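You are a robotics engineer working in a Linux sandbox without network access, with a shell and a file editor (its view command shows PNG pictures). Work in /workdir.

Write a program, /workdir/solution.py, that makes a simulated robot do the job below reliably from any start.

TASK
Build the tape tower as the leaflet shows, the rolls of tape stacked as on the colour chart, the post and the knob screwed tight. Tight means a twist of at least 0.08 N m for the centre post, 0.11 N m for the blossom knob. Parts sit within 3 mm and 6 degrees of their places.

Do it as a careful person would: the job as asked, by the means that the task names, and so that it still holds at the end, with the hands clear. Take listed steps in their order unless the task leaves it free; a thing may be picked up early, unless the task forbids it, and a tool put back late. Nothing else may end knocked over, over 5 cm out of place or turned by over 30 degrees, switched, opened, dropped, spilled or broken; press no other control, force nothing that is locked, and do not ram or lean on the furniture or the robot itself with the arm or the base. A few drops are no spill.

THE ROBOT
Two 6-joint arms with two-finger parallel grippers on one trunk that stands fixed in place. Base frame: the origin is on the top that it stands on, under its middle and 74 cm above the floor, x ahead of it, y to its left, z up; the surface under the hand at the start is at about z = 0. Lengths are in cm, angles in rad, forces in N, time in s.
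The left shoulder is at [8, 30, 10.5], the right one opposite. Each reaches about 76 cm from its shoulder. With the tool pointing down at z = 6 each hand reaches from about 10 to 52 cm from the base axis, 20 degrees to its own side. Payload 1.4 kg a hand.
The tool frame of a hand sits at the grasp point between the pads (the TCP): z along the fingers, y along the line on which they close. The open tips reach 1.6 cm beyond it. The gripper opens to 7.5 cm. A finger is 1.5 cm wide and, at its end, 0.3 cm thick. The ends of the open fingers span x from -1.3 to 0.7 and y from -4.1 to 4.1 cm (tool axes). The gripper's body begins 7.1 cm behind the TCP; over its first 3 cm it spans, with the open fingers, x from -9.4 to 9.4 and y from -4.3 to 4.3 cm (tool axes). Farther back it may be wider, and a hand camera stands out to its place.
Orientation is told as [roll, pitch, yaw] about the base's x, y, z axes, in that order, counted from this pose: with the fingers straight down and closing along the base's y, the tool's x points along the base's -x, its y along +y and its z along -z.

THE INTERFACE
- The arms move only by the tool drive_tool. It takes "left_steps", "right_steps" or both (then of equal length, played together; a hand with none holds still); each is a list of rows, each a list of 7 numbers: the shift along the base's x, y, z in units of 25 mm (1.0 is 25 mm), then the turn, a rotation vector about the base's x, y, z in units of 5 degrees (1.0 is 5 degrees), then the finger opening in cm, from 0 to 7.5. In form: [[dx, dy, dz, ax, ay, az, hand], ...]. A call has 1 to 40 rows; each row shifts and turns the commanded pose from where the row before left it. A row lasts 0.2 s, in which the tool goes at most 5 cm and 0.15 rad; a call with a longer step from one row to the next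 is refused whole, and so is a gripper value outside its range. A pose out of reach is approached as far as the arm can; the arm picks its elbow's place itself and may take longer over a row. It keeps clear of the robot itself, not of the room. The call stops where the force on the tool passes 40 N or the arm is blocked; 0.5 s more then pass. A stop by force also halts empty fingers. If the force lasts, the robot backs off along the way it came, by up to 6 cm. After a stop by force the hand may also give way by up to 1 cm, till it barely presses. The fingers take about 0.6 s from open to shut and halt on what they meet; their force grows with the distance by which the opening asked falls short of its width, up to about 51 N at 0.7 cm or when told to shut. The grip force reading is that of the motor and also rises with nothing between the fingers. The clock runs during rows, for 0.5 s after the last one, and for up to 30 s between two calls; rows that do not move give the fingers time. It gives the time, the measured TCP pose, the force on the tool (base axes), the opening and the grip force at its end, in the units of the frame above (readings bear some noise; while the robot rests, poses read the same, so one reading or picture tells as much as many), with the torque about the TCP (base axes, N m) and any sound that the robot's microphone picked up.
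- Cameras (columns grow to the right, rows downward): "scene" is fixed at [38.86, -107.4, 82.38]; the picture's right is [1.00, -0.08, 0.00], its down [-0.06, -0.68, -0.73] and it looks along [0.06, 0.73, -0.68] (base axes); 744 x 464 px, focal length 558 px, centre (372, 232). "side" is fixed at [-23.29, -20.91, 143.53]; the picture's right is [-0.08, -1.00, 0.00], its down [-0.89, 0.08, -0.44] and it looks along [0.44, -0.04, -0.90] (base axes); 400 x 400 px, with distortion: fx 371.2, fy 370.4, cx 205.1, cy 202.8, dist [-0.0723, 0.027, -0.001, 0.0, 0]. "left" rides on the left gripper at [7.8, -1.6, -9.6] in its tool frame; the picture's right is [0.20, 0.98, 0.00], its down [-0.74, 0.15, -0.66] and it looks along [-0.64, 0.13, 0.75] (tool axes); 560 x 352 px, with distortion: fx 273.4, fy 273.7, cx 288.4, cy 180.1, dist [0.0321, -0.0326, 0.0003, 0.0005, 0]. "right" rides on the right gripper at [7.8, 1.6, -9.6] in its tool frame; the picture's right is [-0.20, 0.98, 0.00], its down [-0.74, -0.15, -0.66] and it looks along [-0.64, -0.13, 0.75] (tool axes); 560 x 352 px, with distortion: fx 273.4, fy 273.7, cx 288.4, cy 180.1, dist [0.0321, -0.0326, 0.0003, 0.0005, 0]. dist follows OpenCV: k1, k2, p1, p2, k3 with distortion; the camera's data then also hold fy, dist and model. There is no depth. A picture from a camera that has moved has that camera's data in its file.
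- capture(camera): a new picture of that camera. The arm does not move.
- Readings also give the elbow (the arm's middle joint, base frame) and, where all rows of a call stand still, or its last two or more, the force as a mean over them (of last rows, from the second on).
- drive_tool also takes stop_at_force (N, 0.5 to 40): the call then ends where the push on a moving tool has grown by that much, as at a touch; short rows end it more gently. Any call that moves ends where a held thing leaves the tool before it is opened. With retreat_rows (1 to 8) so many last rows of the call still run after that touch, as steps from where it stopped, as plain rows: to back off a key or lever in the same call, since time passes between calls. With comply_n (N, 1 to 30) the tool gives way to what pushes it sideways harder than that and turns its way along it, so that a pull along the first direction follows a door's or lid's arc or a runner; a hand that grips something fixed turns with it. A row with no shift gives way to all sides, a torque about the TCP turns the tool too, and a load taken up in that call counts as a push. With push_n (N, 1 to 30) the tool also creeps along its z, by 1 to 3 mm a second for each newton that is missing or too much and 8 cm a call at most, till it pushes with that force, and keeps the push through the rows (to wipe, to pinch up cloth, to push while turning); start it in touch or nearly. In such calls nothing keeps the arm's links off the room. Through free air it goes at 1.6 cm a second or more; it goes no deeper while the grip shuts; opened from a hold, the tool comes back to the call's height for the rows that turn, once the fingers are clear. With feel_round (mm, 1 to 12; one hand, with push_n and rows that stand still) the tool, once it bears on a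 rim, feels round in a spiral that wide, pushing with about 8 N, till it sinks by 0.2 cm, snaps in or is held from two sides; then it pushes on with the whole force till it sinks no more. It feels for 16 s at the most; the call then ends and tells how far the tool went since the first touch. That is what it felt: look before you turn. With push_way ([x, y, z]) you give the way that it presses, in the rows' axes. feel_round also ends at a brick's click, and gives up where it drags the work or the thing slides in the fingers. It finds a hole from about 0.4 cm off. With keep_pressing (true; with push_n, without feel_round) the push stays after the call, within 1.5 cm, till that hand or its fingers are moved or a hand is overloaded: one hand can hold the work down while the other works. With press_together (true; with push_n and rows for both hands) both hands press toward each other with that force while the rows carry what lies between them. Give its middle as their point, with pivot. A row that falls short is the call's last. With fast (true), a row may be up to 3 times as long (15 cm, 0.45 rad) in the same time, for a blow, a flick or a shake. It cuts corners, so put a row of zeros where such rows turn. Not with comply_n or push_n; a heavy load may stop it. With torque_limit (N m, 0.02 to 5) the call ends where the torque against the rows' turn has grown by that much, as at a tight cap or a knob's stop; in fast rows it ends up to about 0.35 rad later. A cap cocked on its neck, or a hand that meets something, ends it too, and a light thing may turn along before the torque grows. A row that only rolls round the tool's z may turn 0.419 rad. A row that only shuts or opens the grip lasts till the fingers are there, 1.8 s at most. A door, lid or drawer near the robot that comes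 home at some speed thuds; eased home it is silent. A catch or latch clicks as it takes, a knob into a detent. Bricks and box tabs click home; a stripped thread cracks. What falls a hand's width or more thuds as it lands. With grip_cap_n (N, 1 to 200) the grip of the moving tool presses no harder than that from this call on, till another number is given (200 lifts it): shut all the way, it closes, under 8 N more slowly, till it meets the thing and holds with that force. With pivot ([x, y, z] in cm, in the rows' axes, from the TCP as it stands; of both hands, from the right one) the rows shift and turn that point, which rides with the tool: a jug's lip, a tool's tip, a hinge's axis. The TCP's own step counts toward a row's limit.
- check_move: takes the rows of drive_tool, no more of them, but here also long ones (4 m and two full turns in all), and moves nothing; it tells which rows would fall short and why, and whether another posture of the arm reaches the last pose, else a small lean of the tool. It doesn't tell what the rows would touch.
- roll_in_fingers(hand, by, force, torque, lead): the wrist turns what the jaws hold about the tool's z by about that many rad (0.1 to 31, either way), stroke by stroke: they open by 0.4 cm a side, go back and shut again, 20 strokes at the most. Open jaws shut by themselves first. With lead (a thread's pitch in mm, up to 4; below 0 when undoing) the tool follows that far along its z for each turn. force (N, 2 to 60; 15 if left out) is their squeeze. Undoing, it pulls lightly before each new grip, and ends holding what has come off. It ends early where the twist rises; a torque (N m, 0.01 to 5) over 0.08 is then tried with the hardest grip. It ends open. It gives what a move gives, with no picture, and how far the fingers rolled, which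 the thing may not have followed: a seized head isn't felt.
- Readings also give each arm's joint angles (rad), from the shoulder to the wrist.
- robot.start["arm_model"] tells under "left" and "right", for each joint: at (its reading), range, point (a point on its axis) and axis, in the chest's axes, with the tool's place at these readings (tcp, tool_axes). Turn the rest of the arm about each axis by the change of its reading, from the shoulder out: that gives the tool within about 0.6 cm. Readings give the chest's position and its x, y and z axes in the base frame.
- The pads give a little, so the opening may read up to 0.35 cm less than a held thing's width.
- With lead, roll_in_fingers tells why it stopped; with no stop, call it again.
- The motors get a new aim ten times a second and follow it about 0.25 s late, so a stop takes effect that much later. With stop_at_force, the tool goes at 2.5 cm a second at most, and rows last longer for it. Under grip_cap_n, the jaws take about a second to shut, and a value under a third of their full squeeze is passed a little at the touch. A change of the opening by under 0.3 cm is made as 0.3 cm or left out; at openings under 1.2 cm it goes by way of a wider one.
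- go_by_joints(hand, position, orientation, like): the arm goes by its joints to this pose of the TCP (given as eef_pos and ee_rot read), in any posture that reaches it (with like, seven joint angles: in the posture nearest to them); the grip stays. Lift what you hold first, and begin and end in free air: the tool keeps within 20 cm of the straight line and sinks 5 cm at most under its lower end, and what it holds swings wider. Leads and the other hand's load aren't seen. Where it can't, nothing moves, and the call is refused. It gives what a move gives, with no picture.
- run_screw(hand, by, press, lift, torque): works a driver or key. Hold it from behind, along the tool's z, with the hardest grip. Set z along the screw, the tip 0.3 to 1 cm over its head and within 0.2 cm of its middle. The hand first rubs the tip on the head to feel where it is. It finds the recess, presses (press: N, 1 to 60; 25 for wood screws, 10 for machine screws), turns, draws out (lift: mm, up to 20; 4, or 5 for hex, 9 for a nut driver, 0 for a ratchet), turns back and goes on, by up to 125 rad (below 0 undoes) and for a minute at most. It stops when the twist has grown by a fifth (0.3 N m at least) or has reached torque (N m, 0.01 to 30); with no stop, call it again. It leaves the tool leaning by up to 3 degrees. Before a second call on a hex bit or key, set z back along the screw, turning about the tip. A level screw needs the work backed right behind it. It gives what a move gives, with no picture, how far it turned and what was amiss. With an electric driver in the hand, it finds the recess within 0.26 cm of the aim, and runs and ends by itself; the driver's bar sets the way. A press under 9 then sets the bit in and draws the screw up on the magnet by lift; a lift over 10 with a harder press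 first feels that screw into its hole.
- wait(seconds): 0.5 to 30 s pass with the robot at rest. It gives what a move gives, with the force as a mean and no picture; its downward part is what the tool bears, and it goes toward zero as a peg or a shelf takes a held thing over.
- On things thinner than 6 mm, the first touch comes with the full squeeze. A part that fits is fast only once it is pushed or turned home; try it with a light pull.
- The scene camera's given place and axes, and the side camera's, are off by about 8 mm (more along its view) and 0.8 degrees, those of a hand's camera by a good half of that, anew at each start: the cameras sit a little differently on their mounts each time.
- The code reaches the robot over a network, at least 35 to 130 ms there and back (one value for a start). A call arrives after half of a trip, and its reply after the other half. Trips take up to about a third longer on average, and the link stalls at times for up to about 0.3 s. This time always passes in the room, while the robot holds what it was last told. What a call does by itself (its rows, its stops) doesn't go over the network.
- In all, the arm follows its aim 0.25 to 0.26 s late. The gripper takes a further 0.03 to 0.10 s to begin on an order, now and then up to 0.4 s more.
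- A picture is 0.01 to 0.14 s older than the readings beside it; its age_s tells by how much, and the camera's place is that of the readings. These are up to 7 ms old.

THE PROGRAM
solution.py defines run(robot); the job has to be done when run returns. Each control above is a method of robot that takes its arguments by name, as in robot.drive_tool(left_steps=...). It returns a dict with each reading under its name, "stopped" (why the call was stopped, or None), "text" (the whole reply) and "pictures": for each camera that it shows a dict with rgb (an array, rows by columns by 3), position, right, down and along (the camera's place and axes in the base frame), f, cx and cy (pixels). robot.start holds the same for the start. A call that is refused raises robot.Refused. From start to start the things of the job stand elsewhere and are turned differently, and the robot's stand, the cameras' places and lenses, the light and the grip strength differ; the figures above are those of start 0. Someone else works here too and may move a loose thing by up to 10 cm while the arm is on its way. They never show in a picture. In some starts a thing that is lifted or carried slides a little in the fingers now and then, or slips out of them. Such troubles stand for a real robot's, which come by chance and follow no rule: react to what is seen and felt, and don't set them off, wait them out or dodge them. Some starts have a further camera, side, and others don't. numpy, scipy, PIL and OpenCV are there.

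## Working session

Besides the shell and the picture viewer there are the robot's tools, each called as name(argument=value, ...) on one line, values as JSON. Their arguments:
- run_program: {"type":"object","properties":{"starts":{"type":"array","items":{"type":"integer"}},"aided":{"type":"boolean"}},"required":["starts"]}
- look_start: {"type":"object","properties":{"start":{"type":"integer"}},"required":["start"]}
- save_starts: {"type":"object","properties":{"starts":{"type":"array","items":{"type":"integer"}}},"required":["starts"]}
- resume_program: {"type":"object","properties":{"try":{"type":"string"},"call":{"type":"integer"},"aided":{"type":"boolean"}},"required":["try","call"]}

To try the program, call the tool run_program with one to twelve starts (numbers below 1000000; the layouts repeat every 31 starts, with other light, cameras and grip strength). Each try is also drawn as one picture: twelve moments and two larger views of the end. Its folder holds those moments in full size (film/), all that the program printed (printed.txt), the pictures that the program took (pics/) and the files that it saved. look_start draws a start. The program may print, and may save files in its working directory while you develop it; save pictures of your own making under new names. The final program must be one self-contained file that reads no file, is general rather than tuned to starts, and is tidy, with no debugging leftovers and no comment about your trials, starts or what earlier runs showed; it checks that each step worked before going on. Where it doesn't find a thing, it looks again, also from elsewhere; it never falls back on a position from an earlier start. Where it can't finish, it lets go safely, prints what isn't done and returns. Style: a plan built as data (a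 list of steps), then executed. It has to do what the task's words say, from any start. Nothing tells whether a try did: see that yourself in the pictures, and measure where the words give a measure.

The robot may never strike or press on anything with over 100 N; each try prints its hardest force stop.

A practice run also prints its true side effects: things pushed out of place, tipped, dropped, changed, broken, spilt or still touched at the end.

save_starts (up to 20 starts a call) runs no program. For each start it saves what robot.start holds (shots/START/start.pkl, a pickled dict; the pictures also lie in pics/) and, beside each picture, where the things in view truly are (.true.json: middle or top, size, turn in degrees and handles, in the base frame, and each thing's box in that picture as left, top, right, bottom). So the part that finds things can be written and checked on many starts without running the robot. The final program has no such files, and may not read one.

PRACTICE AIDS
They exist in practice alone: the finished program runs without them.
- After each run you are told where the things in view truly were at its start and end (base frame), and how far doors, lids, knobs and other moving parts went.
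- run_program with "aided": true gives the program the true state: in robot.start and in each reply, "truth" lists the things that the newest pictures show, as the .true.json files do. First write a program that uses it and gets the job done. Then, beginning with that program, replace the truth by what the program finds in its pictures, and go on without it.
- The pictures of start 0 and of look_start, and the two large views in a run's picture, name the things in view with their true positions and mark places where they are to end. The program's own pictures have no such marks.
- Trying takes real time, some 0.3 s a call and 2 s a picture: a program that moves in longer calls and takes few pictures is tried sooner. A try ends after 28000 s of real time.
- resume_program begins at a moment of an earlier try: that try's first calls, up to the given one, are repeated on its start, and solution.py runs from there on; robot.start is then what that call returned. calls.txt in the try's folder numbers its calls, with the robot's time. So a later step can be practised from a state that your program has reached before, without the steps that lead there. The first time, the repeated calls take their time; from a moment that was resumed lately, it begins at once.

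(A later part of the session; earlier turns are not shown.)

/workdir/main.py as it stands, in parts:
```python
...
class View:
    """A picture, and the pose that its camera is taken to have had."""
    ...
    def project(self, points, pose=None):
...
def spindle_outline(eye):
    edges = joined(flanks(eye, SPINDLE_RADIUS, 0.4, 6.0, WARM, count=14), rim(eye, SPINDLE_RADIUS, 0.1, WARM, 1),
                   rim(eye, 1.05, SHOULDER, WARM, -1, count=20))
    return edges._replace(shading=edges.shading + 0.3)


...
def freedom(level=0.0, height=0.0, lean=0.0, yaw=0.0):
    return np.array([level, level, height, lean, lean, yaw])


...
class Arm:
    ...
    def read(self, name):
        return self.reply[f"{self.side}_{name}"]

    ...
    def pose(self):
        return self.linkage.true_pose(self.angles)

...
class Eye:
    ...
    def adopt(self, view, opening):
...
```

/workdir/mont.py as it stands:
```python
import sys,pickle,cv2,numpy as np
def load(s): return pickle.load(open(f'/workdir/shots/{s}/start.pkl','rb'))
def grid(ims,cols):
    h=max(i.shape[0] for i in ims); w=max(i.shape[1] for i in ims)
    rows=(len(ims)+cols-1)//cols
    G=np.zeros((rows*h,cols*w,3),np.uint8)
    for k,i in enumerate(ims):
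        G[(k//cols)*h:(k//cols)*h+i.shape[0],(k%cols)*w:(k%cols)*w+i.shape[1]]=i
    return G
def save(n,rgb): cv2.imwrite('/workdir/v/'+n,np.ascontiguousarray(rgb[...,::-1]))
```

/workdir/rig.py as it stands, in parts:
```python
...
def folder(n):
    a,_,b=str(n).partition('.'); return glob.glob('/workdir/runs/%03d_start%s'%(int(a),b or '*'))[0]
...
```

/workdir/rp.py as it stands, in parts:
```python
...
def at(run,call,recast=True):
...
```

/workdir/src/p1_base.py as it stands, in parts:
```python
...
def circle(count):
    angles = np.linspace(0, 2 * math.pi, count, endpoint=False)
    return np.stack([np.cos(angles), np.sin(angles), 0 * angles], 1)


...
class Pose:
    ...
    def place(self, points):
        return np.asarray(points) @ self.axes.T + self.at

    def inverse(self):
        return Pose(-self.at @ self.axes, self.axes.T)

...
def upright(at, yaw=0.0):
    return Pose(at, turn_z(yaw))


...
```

View /workdir/v/a.png

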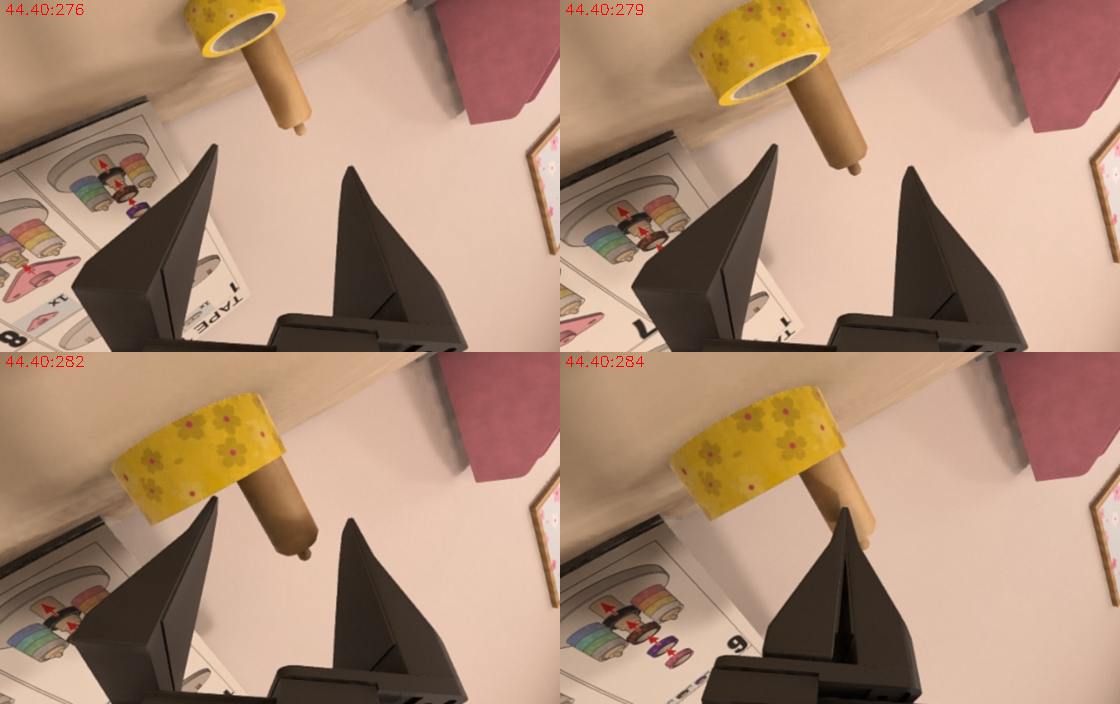

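```bash
cd /workdir && export OMP_NUM_THREADS=1 OPENBLAS_NUM_THREADS=1; cat rp.py; sed -n 1,264p src/p1_base.py
```

```text
"""rp.at(run, call): replay a run offline up to a call; gives the builder (made with the code of that run, recast to the present code)"""
import rig,importlib.util,sys,gc,numpy as np,main
np.set_printoptions(precision=2,suppress=True,linewidth=200)
def at(run,call,recast=True):
    r=rig.Tape(None,run,call); r.quiet=1
    spec=importlib.util.spec_from_file_location('old',rig.folder(run)+'/used.py'); old=importlib.util.module_from_spec(spec); sys.modules['old']=old; spec.loader.exec_module(old)
    got=[]; i0=old.Builder.__init__
    def init(s,*a): got.append(s); i0(s,*a)
    old.Builder.__init__=init
    try: old.run(r)
    except rig.End as e: assert 'over' in str(e),e
    if recast:
        for o in gc.get_objects():
            c=type(o)
            if getattr(c,'__module__','')=='old' and not isinstance(o,tuple) and hasattr(main,c.__name__): o.__class__=getattr(main,c.__name__)
    at.all=got; return got[-1]
"""Builds the tape tower: centre post, spindles, rolls, top plate and blossom knob.

The arm nearest to the parts does the work. It first looks round with its hand
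camera, which tells both where the parts are and how far its own readings are
off. It then works through a plan, looking before every grip and after every
step. Lengths are in cm, angles in rad, forces in N and twists in N m.
"""
import functools
import heapq
import itertools
import math
from collections import namedtuple
from dataclasses import dataclass

import cv2
import numpy as np
from scipy.optimize import least_squares, linear_sum_assignment
from scipy.spatial.transform import Rotation

note = PEEK = lambda *a: None  #DBG
DEG = math.pi / 180
UP = np.array([0.0, 0.0, 1.0])
FINGERS_DOWN = np.diag([-1.0, 1.0, -1.0])
OPEN = 7.5

# Sizes of the parts.
BASE_RADIUS, BASE_TOP = 7.8, 2.0
PEG_CIRCLE, PEG_RADIUS, PEG_TOP, STUD_TOP = 4.8, 0.47, 3.37, 3.37
POST_RADIUS, SHOULDER, ROD_TOP = 0.95, 6.7, 9.7
SPINDLE_RADIUS, PIN_TOP = 1.32, 7.5
ROLL_RADIUS, ROLL_CORE, ROLL_BORE, ROLL_HEIGHT = 2.04, 1.66, 1.5, 1.5
PLATE_THICKNESS, PLATE_CORNER, HUB_RADIUS, HUB_TOP = 0.5, 1.7, 1.45, 2.0
KNOB_RADIUS, KNOB_HEIGHT = 1.68, 2.05

# The colour chart: the stacks from the bottom up, in the order of the leaflet.
# Each names its peg; the pegs count anticlockwise, seen from above.
CHART = {
    "back left": (0, ("red", "orange", "yellow", "white")),
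    "back right": (2, ("blue", "teal", "green", "grey")),
    "front": (1, ("black", "brown", "purple", "pink")),
}

# How each tape looks beside the table: brightness, warmth and pinkness.
TAPES = {
    "red": (-0.48, 0.68, 0.44), "orange": (-0.26, 0.92, -0.07), "yellow": (-0.06, 0.78, -0.37),
    "white": (0.31, -0.20, 0.02), "blue": (-0.41, -1.05, 0.15), "teal": (-0.27, -0.88, -0.35),
    "green": (-0.44, -0.27, -0.56), "grey": (-0.12, -0.20, 0.03), "black": (-0.85, -0.14, 0.02),
    "brown": (-0.52, 0.34, 0.06), "purple": (-0.27, -0.44, 0.55), "pink": (0.08, 0.00, 0.32),
}


class Trouble(Exception):
    """Something did not go as it should; the step may be tried again."""


def ranked(candidates, surcharge):
    """The choices of some (cost, choice) pairs with their whole costs, the cheapest first.

    A choice's surcharge is only worked out once it can matter.
    """
    queue = sorted((cost, k, False, choice) for k, (cost, choice) in enumerate(candidates))
    while queue and queue[0][0] < np.inf:
        cost, k, whole, choice = heapq.heappop(queue)
        if whole:
            yield choice, cost
        else:
            heapq.heappush(queue, (cost + surcharge(choice), k, True, choice))


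# ---------------------------------------------------------------- geometry

def turn(vector):
    return cv2.Rodrigues(np.asarray(vector, float))[0]


def turn_vector(matrix):
    return Rotation.from_matrix(matrix).as_rotvec()


def turn_x(angle):
    c, s = math.cos(angle), math.sin(angle)
    return np.array([[1, 0, 0], [0, c, -s], [0, s, c]])


def turn_y(angle):
    c, s = math.cos(angle), math.sin(angle)
    return np.array([[c, 0, s], [0, 1, 0], [-s, 0, c]])


def turn_z(angle):
    c, s = math.cos(angle), math.sin(angle)
    return np.array([[c, -s, 0], [s, c, 0], [0, 0, 1]])


def squared(matrix):
    u, _, v = np.linalg.svd(matrix)
    return u @ v


def heading(angle):
    return np.array([math.cos(angle), math.sin(angle), 0.0])


def bearing(vector):
    return math.atan2(vector[1], vector[0])


def wrapped(angle, period=2 * math.pi):
    return (angle + period / 2) % period - period / 2


def length(vector):
    return float(np.linalg.norm(vector))


def apart(a, b):
    """Distance between two places, seen from above."""
    return math.hypot(a[0] - b[0], a[1] - b[1])


def circle(count):
    angles = np.linspace(0, 2 * math.pi, count, endpoint=False)
    return np.stack([np.cos(angles), np.sin(angles), 0 * angles], 1)


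def tool_axes(yaw, tilt, roll=0.0):
    """Fingers pointing down, leaned by tilt toward the bearing yaw, then rolled."""
    return turn_z(yaw) @ turn_y(-tilt) @ FINGERS_DOWN @ turn_z(roll)


class Pose:
    """A place and three axes (the columns of a matrix)."""

    def __init__(self, at=(0, 0, 0), axes=None):
        self.at = np.array(at, float)
        self.axes = np.eye(3) if axes is None else axes

    def __matmul__(self, other):
        return Pose(self.place(other.at), self.axes @ other.axes)

    def place(self, points):
        return np.asarray(points) @ self.axes.T + self.at

    def inverse(self):
        return Pose(-self.at @ self.axes, self.axes.T)

    def shifted(self, shift):
        return Pose(self.at + shift, self.axes)

    def turned(self, vector, pivot=None):
        pivot = self.at if pivot is None else pivot
        matrix = turn(vector)
        return Pose(pivot + matrix @ (self.at - pivot), matrix @ self.axes)

    def to(self, other):
        """The shift and the turn that lead to another pose."""
        return other.at - self.at, turn_vector(other.axes @ self.axes.T)

    @property
    def yaw(self):
        return bearing(self.axes[:, 0])

    @property
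    def lean(self):
        return math.acos(np.clip(self.axes[2, 2], -1, 1))


def upright(at, yaw=0.0):
    return Pose(at, turn_z(yaw))


def straight(start, end, step=1.0):
    """Poses along the straight way from one pose to another, without the first."""
    shift, spin = start.to(end)
    count = max(1, math.ceil(max(length(shift) / step, length(spin) / (0.04 * step))))
    return [start.turned(spin * k / count).shifted(shift * k / count) for k in range(1, count + 1)]


# -------------------------------------------------------------- kinematics

class Linkage:
    """Closed-form kinematics of one arm, with the errors of its readings.

    errors: zero offsets of joints 2 to 6, sag of joints 2 to 4 under the arm's
    weight, two tilts of the foot and its height.
    """

    ERROR_SPREAD = np.array([1.5 * DEG, 1.5 * DEG, 3 * DEG, 3 * DEG, 4 * DEG,
                             0.5 * DEG, 0.5 * DEG, 0.5 * DEG, 1.5 * DEG, 1.5 * DEG, 0.6])

    def __init__(self, model, chest):
        joints = [k for k, (low, high) in enumerate(model["range"]) if high > low]
        points = np.array(model["point"])[joints] + chest
        axes = np.array(model["axis"])[joints]
        tool = Pose(np.array(model["tcp"]) + chest, squared(np.array(model["tool_axes"]).T))
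        wrist = points[4] + axes[4] * ((points[5] - points[4]) @ axes[4])
        self.foot = points[0] * [1, 1, 0]
        self.shoulder = (apart(points[1], points[0]), points[1][2])
        self.links = [length(b - a) for a, b in zip(points[1:4], [points[2], points[3], wrist])]
        self.hand = (tool.at - wrist) @ tool.axes
        self.errors = np.zeros(len(self.ERROR_SPREAD))
        now = self.angles(tool)
        side, frame = heading(now[0] + 90 * DEG), turn_z(now[0]) @ turn_y(now[1:4].sum())
        sense = np.sign((axes * [UP, side, side, side, frame[:, 0], tool.axes[:, 2]]).sum(1))
        room = np.array(model["range"])[joints] - np.array(model["at"])[joints, None]
        self.limits = np.sort(now[:, None] + sense[:, None] * room)

    def angles(self, tool):
        """Joint angles of the ideal arm for a tool pose; None where it is too far."""
        upper, fore, neck = self.links
        wrist = tool.at - tool.axes @ self.hand - self.foot
        swing = bearing(wrist)
        local = turn_z(-swing) @ tool.axes
        pitch = math.atan2(local[0, 2], local[2, 2]) % (2 * math.pi)
        out = math.hypot(wrist[0], wrist[1]) - self.shoulder[0] - neck * math.sin(pitch)
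        up = wrist[2] - self.shoulder[1] - neck * math.cos(pitch)
        cosine = (out ** 2 + up ** 2 - upper ** 2 - fore ** 2) / (2 * upper * fore)
        if abs(cosine) > 1.02:
            return None
        elbow = math.acos(np.clip(cosine, -1, 1))
        lift = math.atan2(out, up) - math.atan2(fore * math.sin(elbow), upper + fore * math.cos(elbow))
        return np.array([swing, lift, elbow, pitch - lift - elbow,
                         -math.asin(np.clip(local[1, 2], -1, 1)), math.atan2(local[1, 0], local[1, 1])])

    def chain(self, angles):
        """Shoulder, elbow, end of the forearm and wrist of the ideal arm."""
        out = heading(angles[0])
        points = [self.foot + out * self.shoulder[0] + UP * self.shoulder[1]]
        for link, pitch in zip(self.links, np.cumsum(angles[1:4])):
            points.append(points[-1] + link * (out * math.sin(pitch) + UP * math.cos(pitch)))
        return points

    def tool(self, angles):
        axes = turn_z(angles[0]) @ turn_y(angles[1:4].sum()) @ turn_x(angles[4]) @ turn_z(angles[5])
        return Pose(self.chain(angles)[-1] + axes @ self.hand, axes)

    def _offsets(self, angles, errors):
        levers = np.sin(np.cumsum(angles[1:4]))
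        loads = np.array([levers @ [1.0, 0.7, 0.3], levers @ [0, 0.7, 0.3], levers[2]])
        return np.r_[0, errors[:3] + errors[5:8] * loads, errors[3:5]]

    def _footing(self, errors):
        return Pose().turned([errors[8], errors[9], 0], self.foot).shifted(UP * errors[10])

    def true_pose(self, angles, errors=None):
        """Where the tool truly is when the joints read these angles."""
        errors = self.errors if errors is None else errors
        return self._footing(errors) @ self.tool(angles + self._offsets(angles, errors))

    def solve(self, tool, margin=2 * DEG):
        """The joint readings that truly bring the tool to a pose; None if out of range."""
        angles = self.angles(self._footing(self.errors).inverse() @ tool)
        if angles is None:
            return None
        angles = angles - self._offsets(angles, self.errors)
        inside = (angles > self.limits[:, 0] + margin) & (angles < self.limits[:, 1] - margin)
        return angles if inside.all() and angles[2] > 4 * DEG + margin else None

    def posture(self, tool):
        """The same, with the tool leaned a little where the joints' ranges ask for that."""
        sideways = heading(bearing(tool.at - self.foot) - 90 * DEG)
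        tries = (self.solve(tool.turned(sideways * lean * DEG), 0.3 * DEG) for lean in sorted(range(-8, 17), key=abs))
        return next((angles for angles in tries if angles is not None), None)
```

```bash
cd /workdir && sed -n 1,521p src/p2_vision.py
```

```text
# ------------------------------------------------------------------ vision

# A picture is split into three layers, all of which count from the table's own
# colour: brightness, warmth (red over blue) and pinkness (both over green).
BRIGHT, WARM, PINK = np.eye(3)
CARD = np.array([0.22, -0.1, 0.0])  # the layers of a roll's core
TIP = np.array([0.55, 0.1, 1.35])  # the fingertip's corner that faces the camera
Edges = namedtuple("Edges", "points along outward colour shading")
Fit = namedtuple("Fit", "pose share count")


def finger_pieces(opening):
    """Convex pieces, in tool axes, that cover both fingers and their rail."""
    half = opening / 2
    sections = [(1.55, -0.7, 0.3), (-1.4, -2.8, 0.75), (-4.7, -5.2, 2.7), (-7.0, -8.0, 2.7)]
    corners = [[(x, half + y, z) for x in (0.6, back) for y in (0, thick)] for z, back, thick in sections]
    pieces = [np.array(a + b) * [1, side, 1] for a, b in zip(corners, corners[1:]) for side in (-1, 1)]
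    rail = itertools.product((0.6, -9.0), (-half - 2.6, half + 2.6), (-6.3, -8.5))
    return pieces + [np.array(list(rail))]


class View:
    """A picture, and the pose that its camera is taken to have had."""

    def __init__(self, picture):
        self.rgb = cv2.GaussianBlur(picture["rgb"].astype(np.float32), (0, 0), 0.6)
        self.focal = np.array([picture["f"], picture.get("fy", picture["f"])])
        self.centre = np.array([picture["cx"], picture["cy"]]) - 0.5
        self.dist = np.array(picture.get("dist", np.zeros(5)), float)
        axes = squared(np.stack([picture["right"], picture["down"], picture["along"]], 1))
        self.given = self.pose = Pose(picture["position"], axes)
        self.angles = None
        self.opening = 0.0
        self.layers = None

    def develop(self, table, blind=()):
        """Work out the layers; blind lists convex bodies (camera axes) to leave out."""
        r, g, b = np.moveaxis(self.rgb / np.float32(table), 2, 0)
        self.layers = np.stack([(r + g + b) / 3, r - b, (r + b) / 2 - g], 2)
        mask = np.zeros(r.shape, np.uint8)
        for body in blind:
            cv2.fillConvexPoly(mask, cv2.convexHull(self.project(body, Pose()).round().astype(np.int32)), 1)
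        self.layers[cv2.dilate(mask, np.ones((5, 5), np.uint8)) > 0] = np.nan

    def project(self, points, pose=None):
        pose = pose or self.pose
        local = (points - pose.at) @ pose.axes
        depth = np.maximum(local[..., 2], 1e-3)
        x, y = local[..., 0] / depth, local[..., 1] / depth
        k1, k2, p1, p2 = self.dist[:4]
        rr = np.minimum(x * x + y * y, 2.0)
        gain = 1 + rr * (k1 + k2 * rr)
        bent = [x * gain + 2 * p1 * x * y + p2 * (rr + 2 * x * x),
                y * gain + 2 * p2 * x * y + p1 * (rr + 2 * y * y)]
        return np.clip(np.stack(bent, -1) * self.focal + self.centre, -5000, 5000)

    def sample(self, pixels, image=None):
        """Values at these pixels; NaN outside the picture and behind the fingers."""
        image = self.layers if image is None else image
        flat = pixels.reshape(-1, 2).astype(np.float32)
        grid = np.pad(flat, ((0, 512 - len(flat) % 512), (0, 0))).reshape(-1, 512, 2)
        values = cv2.remap(image, grid, None, cv2.INTER_LINEAR,
                           borderMode=cv2.BORDER_CONSTANT, borderValue=[np.nan] * 4)
        return values.reshape(-1, *image.shape[2:])[:len(flat)].reshape(pixels.shape[:-1] + image.shape[2:])

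    def tones(self, points):
        """The layers at places in the room, made independent of how much light falls there."""
        values = self.sample(self.project(points))
        level = np.maximum(values[..., :1], 0) + 0.1
        return np.concatenate([np.log(level), values[..., 1:] / level], -1)

    def grain(self, points, pose=None):
        """How many cm of the table one pixel covers at these places, at worst."""
        rays = points - (pose or self.pose).at
        distance = np.linalg.norm(rays, axis=-1)
        return distance ** 2 / np.maximum(-rays[..., 2], 1e-3) / self.focal[0]

    def sees(self, points, pose=None):
        return np.isfinite(self.sample(self.project(np.asarray(points, float), pose))[..., 0])

    def bare(self, points):
        """The share of these places that has the table's colour."""
        bright, warm, pink = self.tones(points).T
        alike = (np.abs(warm) < 0.12) & (np.abs(pink) < 0.04) & (bright > -0.8)
        return alike.sum() / max(np.isfinite(bright).sum(), len(points) / 3)


# Outlines. Each gives the edges of a part, in its own axes, as seen from a place.
# The colour of an edge is the mix of layers that is higher on its inner side;
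# its shading is how much a step in brightness counts, whichever way it goes.

def rim(eye, radius, height, colour, half=0, at=(0, 0, 0), count=32):
    """A level circle; half = 1 keeps the side near the eye, -1 the far side."""
    outward, toward = circle(count), (eye - at) * [1, 1, 0]
    if half:
        outward = outward[half * (outward @ toward - radius) > 0.12 * length(toward)]
    return Edges(at + outward * radius + UP * height, np.cross(UP, outward), outward,
                 np.tile(colour, (len(outward), 1)), np.zeros(len(outward)))


def flanks(eye, radius, low, high, colour, at=(0, 0, 0), count=10):
    """The two straight sides of an upright cylinder."""
    spread = math.acos(min(1, radius / max(apart(eye, at), 1e-6)))
    outward = np.repeat([heading(bearing(eye - at) + s * spread) for s in (-1, 1)], count, 0)
    heights = np.tile(np.linspace(low, high, count), 2)
    return Edges(at + outward * radius + UP * heights[:, None], np.tile(UP, (2 * count, 1)), outward,
                 np.tile(colour, (2 * count, 1)), np.zeros(2 * count))


def border(points, colour):
    """A closed level line that runs anticlockwise."""
    along = np.roll(points, -1, 0) - np.roll(points, 1, 0)
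    along /= np.linalg.norm(along, axis=1, keepdims=True)
    return Edges(points, along, np.cross(along, UP), np.tile(colour, (len(points), 1)), np.zeros(len(points)))


def joined(*edges):
    return Edges(*map(np.concatenate, zip(*edges)))


def only(edges, keep):
    return Edges(*(values[keep] for values in edges))


def peg_place(index):
    """Place of a peg on the base, or of a hole in the plate; the first lies along x."""
    return PEG_CIRCLE * heading(index * 120 * DEG)


def ring_outline(eye):
    return rim(eye, ROLL_BORE - 0.0013 * length(eye), ROLL_HEIGHT, -0.6 * BRIGHT, count=40)


def roll_outline(eye, tone):
    colour, core = (mix / max(length(mix), 1e-6) for mix in (tone * [0.25, 1, 1], (CARD - tone) * [0.6, 1, 1]))
    edges = [ring_outline(eye), rim(eye, ROLL_RADIUS, ROLL_HEIGHT, colour, -1),
             rim(eye, ROLL_RADIUS, 0.03, colour, 1), flanks(eye, ROLL_RADIUS, 0.4, 1.1, colour, count=3)]
    if length(eye) < 18 and length(CARD - tone) > 0.25:
        edges.append(rim(eye, ROLL_CORE, ROLL_HEIGHT, core, count=40))
    return joined(*edges)


def spindle_outline(eye):
    edges = joined(flanks(eye, SPINDLE_RADIUS, 0.4, 6.0, WARM, count=14), rim(eye, SPINDLE_RADIUS, 0.1, WARM, 1),
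                   rim(eye, 1.05, SHOULDER, WARM, -1, count=20))
    return edges._replace(shading=edges.shading + 0.3)


def post_outline(eye):
    return joined(flanks(eye, POST_RADIUS, 0.4, 6.3, WARM, count=14), rim(eye, POST_RADIUS, 0.07, WARM, 1),
                  rim(eye, POST_RADIUS, SHOULDER - 0.07, WARM, -1, count=20))


def peg_outline(eye, at=(0, 0, 0)):
    return joined(rim(eye, PEG_RADIUS, PEG_TOP - 0.03, WARM, -1, at, 20),
                  rim(eye, PEG_RADIUS, BASE_TOP + 0.08, WARM, 1, at, 20),
                  flanks(eye, PEG_RADIUS, BASE_TOP + 0.3, PEG_TOP - 0.3, WARM, at, 4))


def disc_outline(eye):
    return joined(rim(eye, BASE_RADIUS - 0.03, BASE_TOP - 0.06, 0.15 * BRIGHT - WARM, -1, count=72),
                  rim(eye, BASE_RADIUS, 0.2, 0.15 * BRIGHT - WARM, 1, count=36))


def base_outline(eye):
    return joined(disc_outline(eye), *(peg_outline(eye, peg_place(k)) for k in range(3)))


def plate_outline(eye):
    corners = [[peg_place(k) + PLATE_CORNER * heading((k * 120 + a) * DEG) for a in range(-60, 61, 20)]
               for k in range(3)]
    line = np.concatenate([np.r_[corners[k], np.linspace(corners[k][-1], corners[(k + 1) % 3][0], 12)[1:-1]]
                           for k in range(3)])
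    edge = border(line, 1.5 * PINK)
    edge.points[:, 2] = np.where(((eye - line) * edge.outward).sum(1) > 0, 0.02, PLATE_THICKNESS - 0.02)
    holes = [rim(eye, 0.4, PLATE_THICKNESS, -0.6 * BRIGHT, 0, peg_place(k), 12) for k in range(3)]
    return joined(edge, *holes, rim(eye, 0.29, HUB_TOP, -0.6 * BRIGHT, count=12))


def knob_outline(eye):
    petal = [(-32, 1.07), (-27, 1.3), (-20, 1.52), (-10, 1.66), (0, 1.58), (10, 1.66), (20, 1.52), (27, 1.3), (32, 1.07)]
    line = np.array([r * heading((72 * k + a) * DEG) + UP * KNOB_HEIGHT for k in range(5) for a, r in petal])
    petals = border(line, 0.5 * BRIGHT - WARM)
    return joined(rim(eye, 0.33, KNOB_HEIGHT, 1.5 * PINK, count=20), only(petals, petals.outward @ heading(bearing(eye)) < 0.1))


def hidden(eye, points, posts):
    """Which points lie behind one of these upright cylinders (x, y, radius, foot, top)."""
    covered = np.zeros(len(points), bool)
    rays = eye - points
    for x, y, radius, foot, top in posts:
        offset = points[:, :2] - (x, y)
        a, b = (rays[:, :2] ** 2).sum(1) + 1e-9, (offset * rays[:, :2]).sum(1)
        reach = b * b - a * ((offset ** 2).sum(1) - (radius + 0.15) ** 2)
        root = np.sqrt(np.maximum(reach, 0))
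        enter, leave = np.maximum((-b - root) / a, 0.01), np.minimum((-b + root) / a, 1)
        ends = np.sort([points[:, 2] + rays[:, 2] * enter, points[:, 2] + rays[:, 2] * leave], 0)
        covered |= (reach > 0) & (leave > enter) & (ends[0] < top + 0.1) & (ends[1] > foot)
    return covered


def trace(view, pose, outline, reach, posts):
    """Seek an outline's edges within reach pixels of where a pose puts them."""
    edges = outline(pose.inverse().place(view.pose.at))
    points = pose.place(edges.points)
    pixels = view.project(points)
    along = view.project(pose.place(edges.points + 0.01 * edges.along)) - pixels
    along /= np.linalg.norm(along, axis=1, keepdims=True) + 1e-12
    normal = along[:, ::-1] * [1, -1]
    normal *= np.sign(((view.project(pose.place(edges.points + 0.01 * edges.outward)) - pixels) * normal)
                      .sum(1, keepdims=True))
    steps = np.arange(-reach - 1, reach + 1.01, 0.5)
    line = pixels[:, None] + steps[:, None] * normal[:, None]
    values = sum(view.sample(line + side * along[:, None]) for side in (-0.8, 0, 0.8)) / 3
    seen = np.isfinite(values[:, np.abs(steps) <= 2, 0]).all(1) & ~hidden(view.pose.at, points, posts)
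    level = np.fmax(np.fmax.reduce(values[..., 0], 1), 0.3)
    falls = np.nan_to_num(values[:, :-2] - values[:, 2:]) / level[:, None, None]
    fall = (falls * edges.colour[:, None]).sum(2) + edges.shading[:, None] * np.abs(falls[..., 0])
    steps, rows = steps[1:-1], np.arange(len(points))
    best = np.argmax((fall * np.exp(-0.4 * (steps / reach) ** 2))[:, 1:-1], 1) + 1
    before, peak, after = (fall[rows, best + k] for k in (-1, 0, 1))
    between = np.clip(0.5 * (before - after) / np.minimum(before - 2 * peak + after, -1e-6), -1, 1)
    found = pixels + (steps[best] + 0.5 * between)[:, None] * normal
    keep = seen & (peak > 0.028) & (peak >= np.maximum(before, after))
    return edges.points[keep], found[keep], normal[keep], int(seen.sum())


def fit(views, pose, outline, spread, posts=(), reaches=(6, 4, 2.5, 2), start=None, yaw=0.0):
    """Fit an outline to the edges in some views.

    spread tells how far the pose may be off: three shifts and three turns, in axes turned by yaw.
    The answer holds the share of the visible outline that lies on an edge.
    """
    axes = np.kron(np.eye(2), turn_z(yaw))
    stiffness = axes / np.maximum(spread, 1e-5) ** 2 @ axes.T
    prior, pose = pose, start or pose
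    misses, seen = np.zeros(0), 0
    for reach in reaches:
        traces = [(view, *trace(view, pose, outline, reach, posts)) for view in views]
        seen = sum(t[4] for t in traces)
        for scale in (reach / 2, reach / 4, reach / 4):
            slopes, misses = [], []
            for view, points, found, normal, _ in traces:
                placed = pose.place(points)
                pixels = view.project(placed)
                slope = np.stack([((view.project(placed + 1e-3 * axis) - pixels) * normal).sum(1) / 1e-3
                                  for axis in np.eye(3)], 1)
                slopes.append(np.c_[slope, np.cross(placed - pose.at, slope)])
                misses.append(((found - pixels) * normal).sum(1))
            slopes, misses = np.concatenate(slopes), np.concatenate(misses)
            weights = 1 / (1 + (misses / scale) ** 2) ** 2
            step = np.linalg.solve(slopes.T @ (slopes * weights[:, None]) + stiffness,
                                   slopes.T @ (weights * misses) + stiffness @ np.concatenate(pose.to(prior)))
            pose = pose.turned(step[3:]).shifted(step[:3])
    count = int((np.abs(misses) < 0.9).sum())
    return Fit(pose, count / max(seen, 1), count)


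def freedom(level=0.0, height=0.0, lean=0.0, yaw=0.0):
    return np.array([level, level, height, lean, lean, yaw])


# Finding parts. Every place on the table is scored by how much it looks like a part.

def table_grid(view, step, height, coarsest):
    """A level grid round the camera's footprint, and which of its points show well."""
    x, y = np.meshgrid(np.arange(-16, 96, step), np.arange(-100, 100, step), indexing="ij")
    points = np.stack([x, y, np.full(x.shape, height)], -1)
    rough = points[::8, ::8]
    shown = view.sees(rough) & (view.grain(rough) < coarsest)
    if not shown.any():
        return points[:8, :8], np.zeros((8, 8), bool)
    rows, columns = (np.flatnonzero(shown.any(axis)) * 8 for axis in (1, 0))
    points = points[max(rows[0] - 16, 0):rows[-1] + 16, max(columns[0] - 16, 0):columns[-1] + 16]
    return points, view.grain(points) < coarsest


def peaks(score, least, width):
    highest = cv2.dilate(score, np.ones((width, width), np.uint8))
    found = sorted(zip(*np.nonzero((score >= highest) & (score > least))), key=lambda k: -score[k])
    return found[:40]


def ring_places(view):
    """Places where a bright card core rings a darker hole."""
    step = 0.14
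    points, good = table_grid(view, step, ROLL_HEIGHT, 0.6)
    bright = np.ascontiguousarray(view.tones(points)[..., 0], np.float32)
    dy, dx = (np.nan_to_num(cv2.Sobel(bright, cv2.CV_32F, *order)) / (8 * step) for order in ((1, 0), (0, 1)))
    score = np.zeros(bright.shape, np.float32)
    for x, y, _ in circle(16):
        rise = np.clip((dx * x + dy * y - 0.7 * np.abs(dx * y - dy * x)) / 0.7, 0, 1).astype(np.float32)
        moves = (np.float32([[1, 0, -r * y / step], [0, 1, -r * x / step]]) for r in (1.2, 1.35, 1.5, 1.65))
        score += np.maximum.reduce([cv2.warpAffine(rise, move, rise.shape[::-1]) for move in moves]) / 16
    return [points[k] * [1, 1, 0] for k in peaks(cv2.GaussianBlur(score, (0, 0), 1) * good, 0.42, 19)]


def contrast_places(view, pairs, gate, step=0.3, least=0.45):
    """Places where pairs of points differ in colour as a part's would.

    Points are (toward the camera, sideways, up). A pair is (inner, outer, colour);
    gate, if given, is (height, colour), which must be above 1 at the part's middle.
    """
    points, good = table_grid(view, step, 0.0, 0.6)
    if gate:
        good &= np.nan_to_num(view.tones(points + UP * gate[0]) @ gate[1]) > 1
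    places = points[good]
    toward = (view.pose.at - places) * [1, 1, 0]
    toward /= np.linalg.norm(toward, axis=1, keepdims=True) + 1e-9
    frames = np.stack([toward, np.cross(UP, toward), np.tile(UP, (len(places), 1))], 1)
    score = np.zeros(good.shape, np.float32)
    for inner, outer, colour in pairs:
        difference = view.tones(places + inner @ frames) - view.tones(places + outer @ frames)
        score[good] += np.clip(np.nan_to_num(difference @ colour), -0.5, 1) / len(pairs)
    return [points[k] for k in peaks(cv2.GaussianBlur(score, (0, 0), 0.7), least, int(2.4 / step) | 1)]


def column_pairs(radius, colour):
    pairs = [((0, side * (radius - 0.35), z), (0, side * (radius + 0.45), z))
             for side in (-1, 1) for z in (0.7, 2.0, 3.3, 4.6, 5.9)]
    pairs += [((radius, y, 0.7), (radius + 0.7, y, 0)) for y in (-0.4, 0, 0.4)]
    pairs += [((radius, y, 5.7), (-radius - 0.5, 1.6 * y, 7.2)) for y in (-0.5, 0.5)]
    return [(np.array(a), np.array(b), colour) for a, b in pairs]


def disc_pairs(inner, outer, colour, count=12):
    """Pairs between two level circles, each given as (radius, height)."""
    return [(way * inner[0] + UP * inner[1], way * outer[0] + UP * outer[1], colour) for way in circle(count)]


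def best_yaw(view, at, radius, height, colour, count=3):
    """The yaw at which so many marks on a circle show the most of a colour."""
    ring = circle(30 * count)
    tones = np.stack([view.tones(at + ring * radius * share + UP * height) @ colour for share in (0.94, 1, 1.06)])
    tones = np.where(np.isfinite(tones), tones, np.nanmedian(np.r_[tones.ravel(), 0]))
    folded = tones.sum(0).reshape(count, 30).sum(0)
    return bearing(ring[np.argmax(sum(np.roll(folded, k) * (6 - abs(k)) for k in range(-5, 6)))])


def knob_yaw(view, at):
    return wrapped(best_yaw(view, at, 1.2, KNOB_HEIGHT, WARM - BRIGHT, 5) + 36 * DEG, 72 * DEG)


def first_guesses(view, kind):
    """Rough poses of all that looks like a part of this kind."""
    if kind == "roll":
        return [upright(at) for at in ring_places(view)]
    if kind == "spindle":
        return [upright(at) for at in contrast_places(view, column_pairs(SPINDLE_RADIUS, WARM / 0.2), (3.3, WARM / 0.08))]
    if kind == "post":
        return [upright(at) for at in contrast_places(view, column_pairs(POST_RADIUS, WARM / 0.5), (3.3, WARM / 0.35), 0.25)]
    if kind == "knob":
        pairs = (disc_pairs((0.1, KNOB_HEIGHT), (0.85, KNOB_HEIGHT), PINK / 0.15 - BRIGHT)
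                 + disc_pairs((0.9, KNOB_HEIGHT), (2.5, 1.0), BRIGHT / 0.5 - WARM / 0.25))
        return [upright(at, knob_yaw(view, at))
                for at in contrast_places(view, pairs, (KNOB_HEIGHT, PINK / 0.05), 0.15, 0.6)]
    if kind == "plate":
        pairs = disc_pairs((3.2, PLATE_THICKNESS), (7.3, 0.3), PINK / 0.15, 18)
        return [upright(at, best_yaw(view, at, 5.5, PLATE_THICKNESS, PINK))
                for at in contrast_places(view, pairs, (PLATE_THICKNESS, PINK / 0.08))]
    pairs = disc_pairs((BASE_RADIUS - 0.7, BASE_TOP), (BASE_RADIUS + 1.3, 1.0), BRIGHT / 1.5 - WARM / 0.16, 24)
    return [upright(at, best_yaw(view, at, PEG_CIRCLE, BASE_TOP + 0.7, WARM))
            for at in contrast_places(view, pairs, None, 0.6, 0.35)]


def tape_tone(view, pose):
    """The colour of a roll's tape, as layers counted from the table round it."""
    top = pose.place(circle(36) * 1.86 + UP * ROLL_HEIGHT)
    round_it = np.concatenate([circle(24) * radius for radius in (3.4, 4.2)]) + pose.at * [1, 1, 0]
    tape, table = (view.sample(view.project(points), view.rgb)[view.sees(points)] for points in (top, round_it))
    if len(tape) < 8 or len(table) < 8:
        return None
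    r, g, b = np.log((np.median(tape, 0) + 12) / (np.median(table, 0) + 12))
    return np.array([(r + g + b) / 3, r - b, (r + b) / 2 - g])


def tape_mismatch(tone, colour):
    """How unlike a tape this tone is; blur and the camera may make it paler or deeper."""
    tone, tape = tone * [1, 1, 1.5], np.array(TAPES[colour]) * [1, 1, 1.5]
    return length(tone - tape * np.clip(tone @ tape / (tape @ tape), 0.6, 1.25))


# What is known of each kind of part. columns are upright cylinders (x, y, radius, foot, top)
# that make up its shape; at its skin points it shows a warmth and a pinkness within limits;
# after a turn by period it looks the same.
Kind = namedtuple("Kind", "count radius columns outline period skin warmth pinkness")
SHAFT = np.linspace(0.8, 5.8, 12)[:, None] * UP
KINDS = {
    "base": Kind(1, BASE_RADIUS, [(0, 0, BASE_RADIUS, 0, BASE_TOP), (0, 0, 0.3, 0, STUD_TOP)]
                 + [(*peg_place(k)[:2], PEG_RADIUS, 0, PEG_TOP) for k in range(3)],
                 base_outline, 120 * DEG, circle(24) * 7.3 + UP * BASE_TOP, (-0.4, -0.07), (-0.03, 0.09)),
    "plate": Kind(1, 6.0, [(0, 0, 4.1, 0, PLATE_THICKNESS), (0, 0, HUB_RADIUS, 0, HUB_TOP)]
                  + [(*peg_place(k)[:2] * out, 4.1 - 2.4 * out, 0, PLATE_THICKNESS) for k in range(3) for out in (0.6, 1)],
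                  plate_outline, 120 * DEG, circle(18) * 2.7 + UP * PLATE_THICKNESS, (-0.25, 0.25), (0.09, 0.35)),
    "post": Kind(1, POST_RADIUS, [(0, 0, POST_RADIUS, 0, SHOULDER), (0, 0, 0.3, SHOULDER, ROD_TOP)],
                 post_outline, None, SHAFT, (0.52, 1.1), (-0.22, -0.03)),
    "spindle": Kind(3, SPINDLE_RADIUS, [(0, 0, SPINDLE_RADIUS, 0, SHOULDER), (0, 0, 0.35, SHOULDER, PIN_TOP)],
                    spindle_outline, None, SHAFT, (0.08, 0.6), (-0.13, 0.03)),
    "knob": Kind(1, KNOB_RADIUS, [(0, 0, KNOB_RADIUS, 0, KNOB_HEIGHT)],
                 knob_outline, 72 * DEG, circle(12) * 0.8 + UP * KNOB_HEIGHT, (-0.65, -0.04), (-0.04, 0.12)),
    "roll": Kind(12, ROLL_RADIUS, [(0, 0, ROLL_RADIUS, 0, ROLL_HEIGHT)],
                 ring_outline, None, circle(24) * 1.8 + UP * ROLL_HEIGHT, (-2, 2), (-2, 2)),
}
Sighting = namedtuple("Sighting", "pose weight tone")


def outline_of(kind, tone=None):
    return KINDS[kind].outline if tone is None else functools.partial(roll_outline, tone=tone)


def sighting(view, kind, guess, posts=(), slack=0.0):
    """A part fitted near a guess; None unless it looks like one that lies on the table.

    slack is the angle by which the camera's pose may still be off.
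    """
    looks, tone = KINDS[kind], None
    if view.bare(guess.at + np.concatenate([circle(24) * (looks.radius + out) for out in (1.4, 2.2)])) < 0.25:
        return None
    reach = float(np.clip(0.9 / view.grain(guess.at), 6, 12))
    height = 0.3 * (length(guess.at - view.pose.at) < 26) + 12 * slack
    found = fit([view], guess, looks.outline, freedom(1, height, slack, 0.3 if looks.period else 0), posts, (reach, 5, 2.5, 2))
    if kind == "roll":
        tone = tape_tone(view, found.pose)
        if tone is None:
            return None
        found = fit([view], found.pose, outline_of(kind, tone), freedom(0.5, height, slack), posts, (2.5, 2))
    skin = view.tones(found.pose.place(looks.skin))
    skin = skin[np.isfinite(skin[:, 0])]
    if found.share < (0.42 if kind == "base" else 0.5) or found.count < 20 or len(skin) < 4:
        return None
    _, warmth, pinkness = np.median(skin, 0)
    bleached = np.nanmedian(view.sample(view.project(found.pose.place(looks.skin)), view.rgb)[:, 0]) > 247
    if not (looks.warmth[0] - 0.35 * bleached < warmth < looks.warmth[1] and looks.pinkness[0] < pinkness < looks.pinkness[1]):
        return None
    return Sighting(found.pose, found.count * found.share / view.grain(found.pose.at) ** 2, tone)


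# The leaflet and the chart lean back behind the parts. Each is known by marks:
# places on it and next to it, with weights for paper, print, warmth and pinkness.
Board = namedtuple("Board", "pose width height lean marks")


def on_board(lean, side, up):
    return np.array([up * math.sin(lean), side, up * math.cos(lean)])


def leaflet_board():
    lean, marks = 30 * DEG, []
    for side in np.linspace(-20.3, 20.3, 9):
        marks += [(on_board(lean, side, 0.8), (1, 0, 0, 0)), (np.array([-1.6, side, 0]), (-1, 0, 0, 0))]
        marks += [(on_board(lean, side, up), (0, 1, 0, 0)) for up in (5, 12)]
    for sense, up in itertools.product((-1, 1), (1.5, 4, 7)):
        marks += [(on_board(lean, sense * side, up), (sign, sign, 0, 0)) for side, sign in ((20.3, 0.7), (22.4, -0.7))]
    return Board(None, 42.0, 30.0, lean, marks)


def chart_board():
    lean, marks = 20 * DEG, []
    for peg, colours in CHART.values():
        for up, colour in zip((5.3, 8.4, 11.5), colours):
            hue = np.array(TAPES[colour][1:])
            weights = (-1, 0, *(hue / length(hue) / 0.6 * (length(hue) > 0.3)))
            marks += [(on_board(lean, 7.4 * (1 - peg) + across, up + along), weights)
                      for across, along in ((-2.7, -0.9), (2.7, -0.9), (0, 1.1))]
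    marks += [(on_board(lean, side, up), (1, 0, 0, 0)) for side in (-11.4, 11.4) for up in (2.3, 5.3, 8.4)]
    marks += [(on_board(lean, side, up), (sign, 0, 0, 0))
              for side in (-8, -3.7, 3.7, 8) for up, sign in ((0.6, -1), (1.8, 1), (3.1, 1))]
    return Board(None, 24.0, 19.3, lean, marks)


def paper_layers(view):
    """Where a picture shows paper, and printed paper; then its warmth and pinkness."""
    level = np.maximum(view.layers[..., 0], 0) + 0.1
    warm, pink = view.layers[..., 1] / level, view.layers[..., 2] / level
    paper = np.clip((-warm - 0.02) / 0.06, 0, 1) * (level > 0.7) * (np.abs(pink) < 0.08) * (warm > -0.35)
    square = np.ones((5, 5), np.uint8)
    ink = cv2.morphologyEx(np.nan_to_num(np.log(level)), cv2.MORPH_BLACKHAT, square) > 0.12
    ink &= cv2.dilate(np.isnan(level).astype(np.uint8), square) == 0
    printed = np.clip(cv2.GaussianBlur(np.float32(ink), (0, 0), 9) / 0.04, 0, 1)
    return np.stack([paper, printed * paper, warm, pink], 2).astype(np.float32)


def find_board(views, board, frame):
    """The board with its pose, sought behind the origin of a frame; None if it doesn't show."""
    points, weights = map(np.array, zip(*board.marks))
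    images = [paper_layers(view) for view in views]

    def score(places):
        values = np.array([np.clip((view.sample(view.project(places), image) * weights).sum(-1), -1, 1)
                           for view, image in zip(views, images)])
        return (np.nansum(values, 0) / (np.isfinite(values).sum(0) + 0.5)).mean(1)

    poses = np.array(list(itertools.product(np.arange(12, 40, 1.5), np.arange(-54, 55, 2.5), np.arange(-32, 33, 8) * DEG)))
    changes = np.array(list(itertools.product((-1, 0, 1), (-1.5, 0, 1.5), (-4 * DEG, 0, 4 * DEG))))
    for step in (1.0, 0.7, 0.4, 0.2, 0.0):
        cos, sin = np.cos(poses[:, 2:]), np.sin(poses[:, 2:])
        places = frame.place(np.stack([poses[:, :1] + cos * points[:, 0] - sin * points[:, 1],
                                       poses[:, 1:2] + sin * points[:, 0] + cos * points[:, 1],
                                       0 * cos + points[:, 2]], -1))
        scores = np.concatenate([score(batch) for batch in np.array_split(places, 1 + len(places) // 500)])
        best = poses[np.argsort(-scores)[:12]]
        poses = (best[:, None] + step * changes).reshape(-1, 3)
    back, left, yaw = best[0]
    return board._replace(pose=frame @ upright([back, left, 0], yaw)) if scores.max() > 0.22 else None


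def fingertips(views):
    """Pixels of the two open fingertips, which stay put while the background changes."""
    grey = np.percentile([view.rgb.mean(2) for view in views], 70, axis=0).astype(np.float32)
    rows, columns = grey.shape
    fine = cv2.resize(grey, None, fx=4, fy=4, interpolation=cv2.INTER_CUBIC)
    dark = fine < (np.percentile(grey[rows // 2:], 20) + np.median(grey[rows // 4:rows // 2])) / 2
    _, labels = cv2.connectedComponents(dark.astype(np.uint8))
    y, x = np.nonzero(np.isin(labels, labels[-8][dark[-8]]))
    tips = []
    for side in (x < 2 * columns + 40, x >= 2 * columns + 40):
        top = y[side].min()
        tips.append((x[side & (y <= top + 6)].mean(), top - 0.5))
    return (np.array(tips) + 0.5) / 4 - 0.5
```

```bash
cd /workdir && export OMP_NUM_THREADS=1 OPENBLAS_NUM_THREADS=1; cat > t62.py <<'E'
import rp,rig,sys,pickle; from main import *
from mont import save,grid
run='44.40'
t=rig.read(rig.folder(run)+'/tape.pkl'); print(len(t))
B=rp.at('43.40',266)
V=[];ims=[]
for n in (269,272,276,279,282,284):
    w=next(t[k][2] for k in range(n,0,-1) if 'time' in t[k][2] and t[k][0]=='drive_tool')
    v=B.eye.adopt(View(t[n][2]['pictures'][B.arm.side]),w[B.arm.side+'_width']); V.append(v)
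    tool=B.eye.tool(v)
    best=max((fit([v],upright([80.5+d,36.4,0]),spindle_outline,freedom(3,1.0),[],(20,12,6,3,2)) for d in (0,1,2,3)),key=lambda f:f.count)
    print(n,'cam',v.pose.at,'tool',tool.at,tool.axes[:,2],'fit',best.pose.at,best[1:],'inhand',tool.inverse().place(best.pose.place(UP*5.3)))
    im=v.rgb.astype(np.uint8).copy()
    for p in v.project(best.pose.place(spindle_outline(best.pose.inverse().place(v.pose.at)).points)): cv2.circle(im,tuple(p.round().astype(int).tolist()),1,(0,255,0),-1)
    ims.append(im)
f=fit(V[2:5],upright([81.5,36.4,0]),spindle_outline,freedom(3,1.0),[],(20,12,6,3,2)); print(f.pose.at,f[1:])
print([(p.kind,p.pose.at) for p in B.bench.parts])
save('a.png',grid(ims,3))
E
python3 t62.py
```

```text
287
269 cam [63.02 26.41  5.57] tool [73.16 34.82  8.42] [ 0.92  0.21 -0.33] fit [80.24 36.51 -0.18] (0.6923076923076923, 36) inhand [0.59 0.41 7.96]
272 cam [67.82 27.35  3.61] tool [77.9  35.8   6.54] [ 0.92  0.22 -0.32] fit [81.97 36.91 -0.21] (0.6666666666666666, 34) inhand [-0.06  0.15  4.46]
276 cam [60.69 41.75  4.84] tool [72.78 36.76  8.05] [ 0.92 -0.05 -0.38] fit [80.21 36.75  0.32] (0.6078431372549019, 31) inhand [-0.21  0.64  7.78]
279 cam [65.36 41.76  3.25] tool [77.41 36.74  6.58] [ 0.93 -0.05 -0.37] fit [81.14 36.25  0.86] (0.5686274509803921, 29) inhand [-0.95  0.41  3.64]
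282 cam [68.55 41.28  1.56] tool [80.45 36.26  5.37] [ 0.94 -0.04 -0.33] fit [82.09 36.1  -0.  ] (0.34615384615384615, 18) inhand [-0.42  0.24  1.57]
284 cam [68.61 41.25  1.71] tool [80.52 36.23  5.52] [ 0.94 -0.04 -0.33] fit [83.39 35.82 -0.03] (0.4418604651162791, 19) inhand [-0.73  0.25  2.81]
[82.02 36.13 -0.05] (0.24675324675324675, 38)
[('roll', array([39.9 , 44.83,  0.  ])), ('roll', array([55.58, 58.79, -0.  ])), ('roll', array([49.43, 34.55,  0.  ])), ('roll', array([52.77, 25.88, -0.  ])), ('roll', array([46.52,  9.76, -0.  ])), ('roll', array([ 0.59, 17.04,  0.  ])), ('roll', array([12.04, 13.48, -0.  ])), ('roll', array([17.48,  5.88,  0.  ])), ('roll', array([22.02, 17.15,  0.3 ])), ('plate', array([29.12, -2.15, -0.04])), ('roll', array([42.41,  1.84,  0.  ])), ('roll', array([22.75, 33.36,  0.31])), ('knob', array([51.6 , 46.03, -0.  ])), ('roll', array([28.78, -0.11, -0.  ])), ('spindle', array([80.51, 36.49,  0.  ])), ('roll', array([73.8 , 37.89, -0.  ]))]
```

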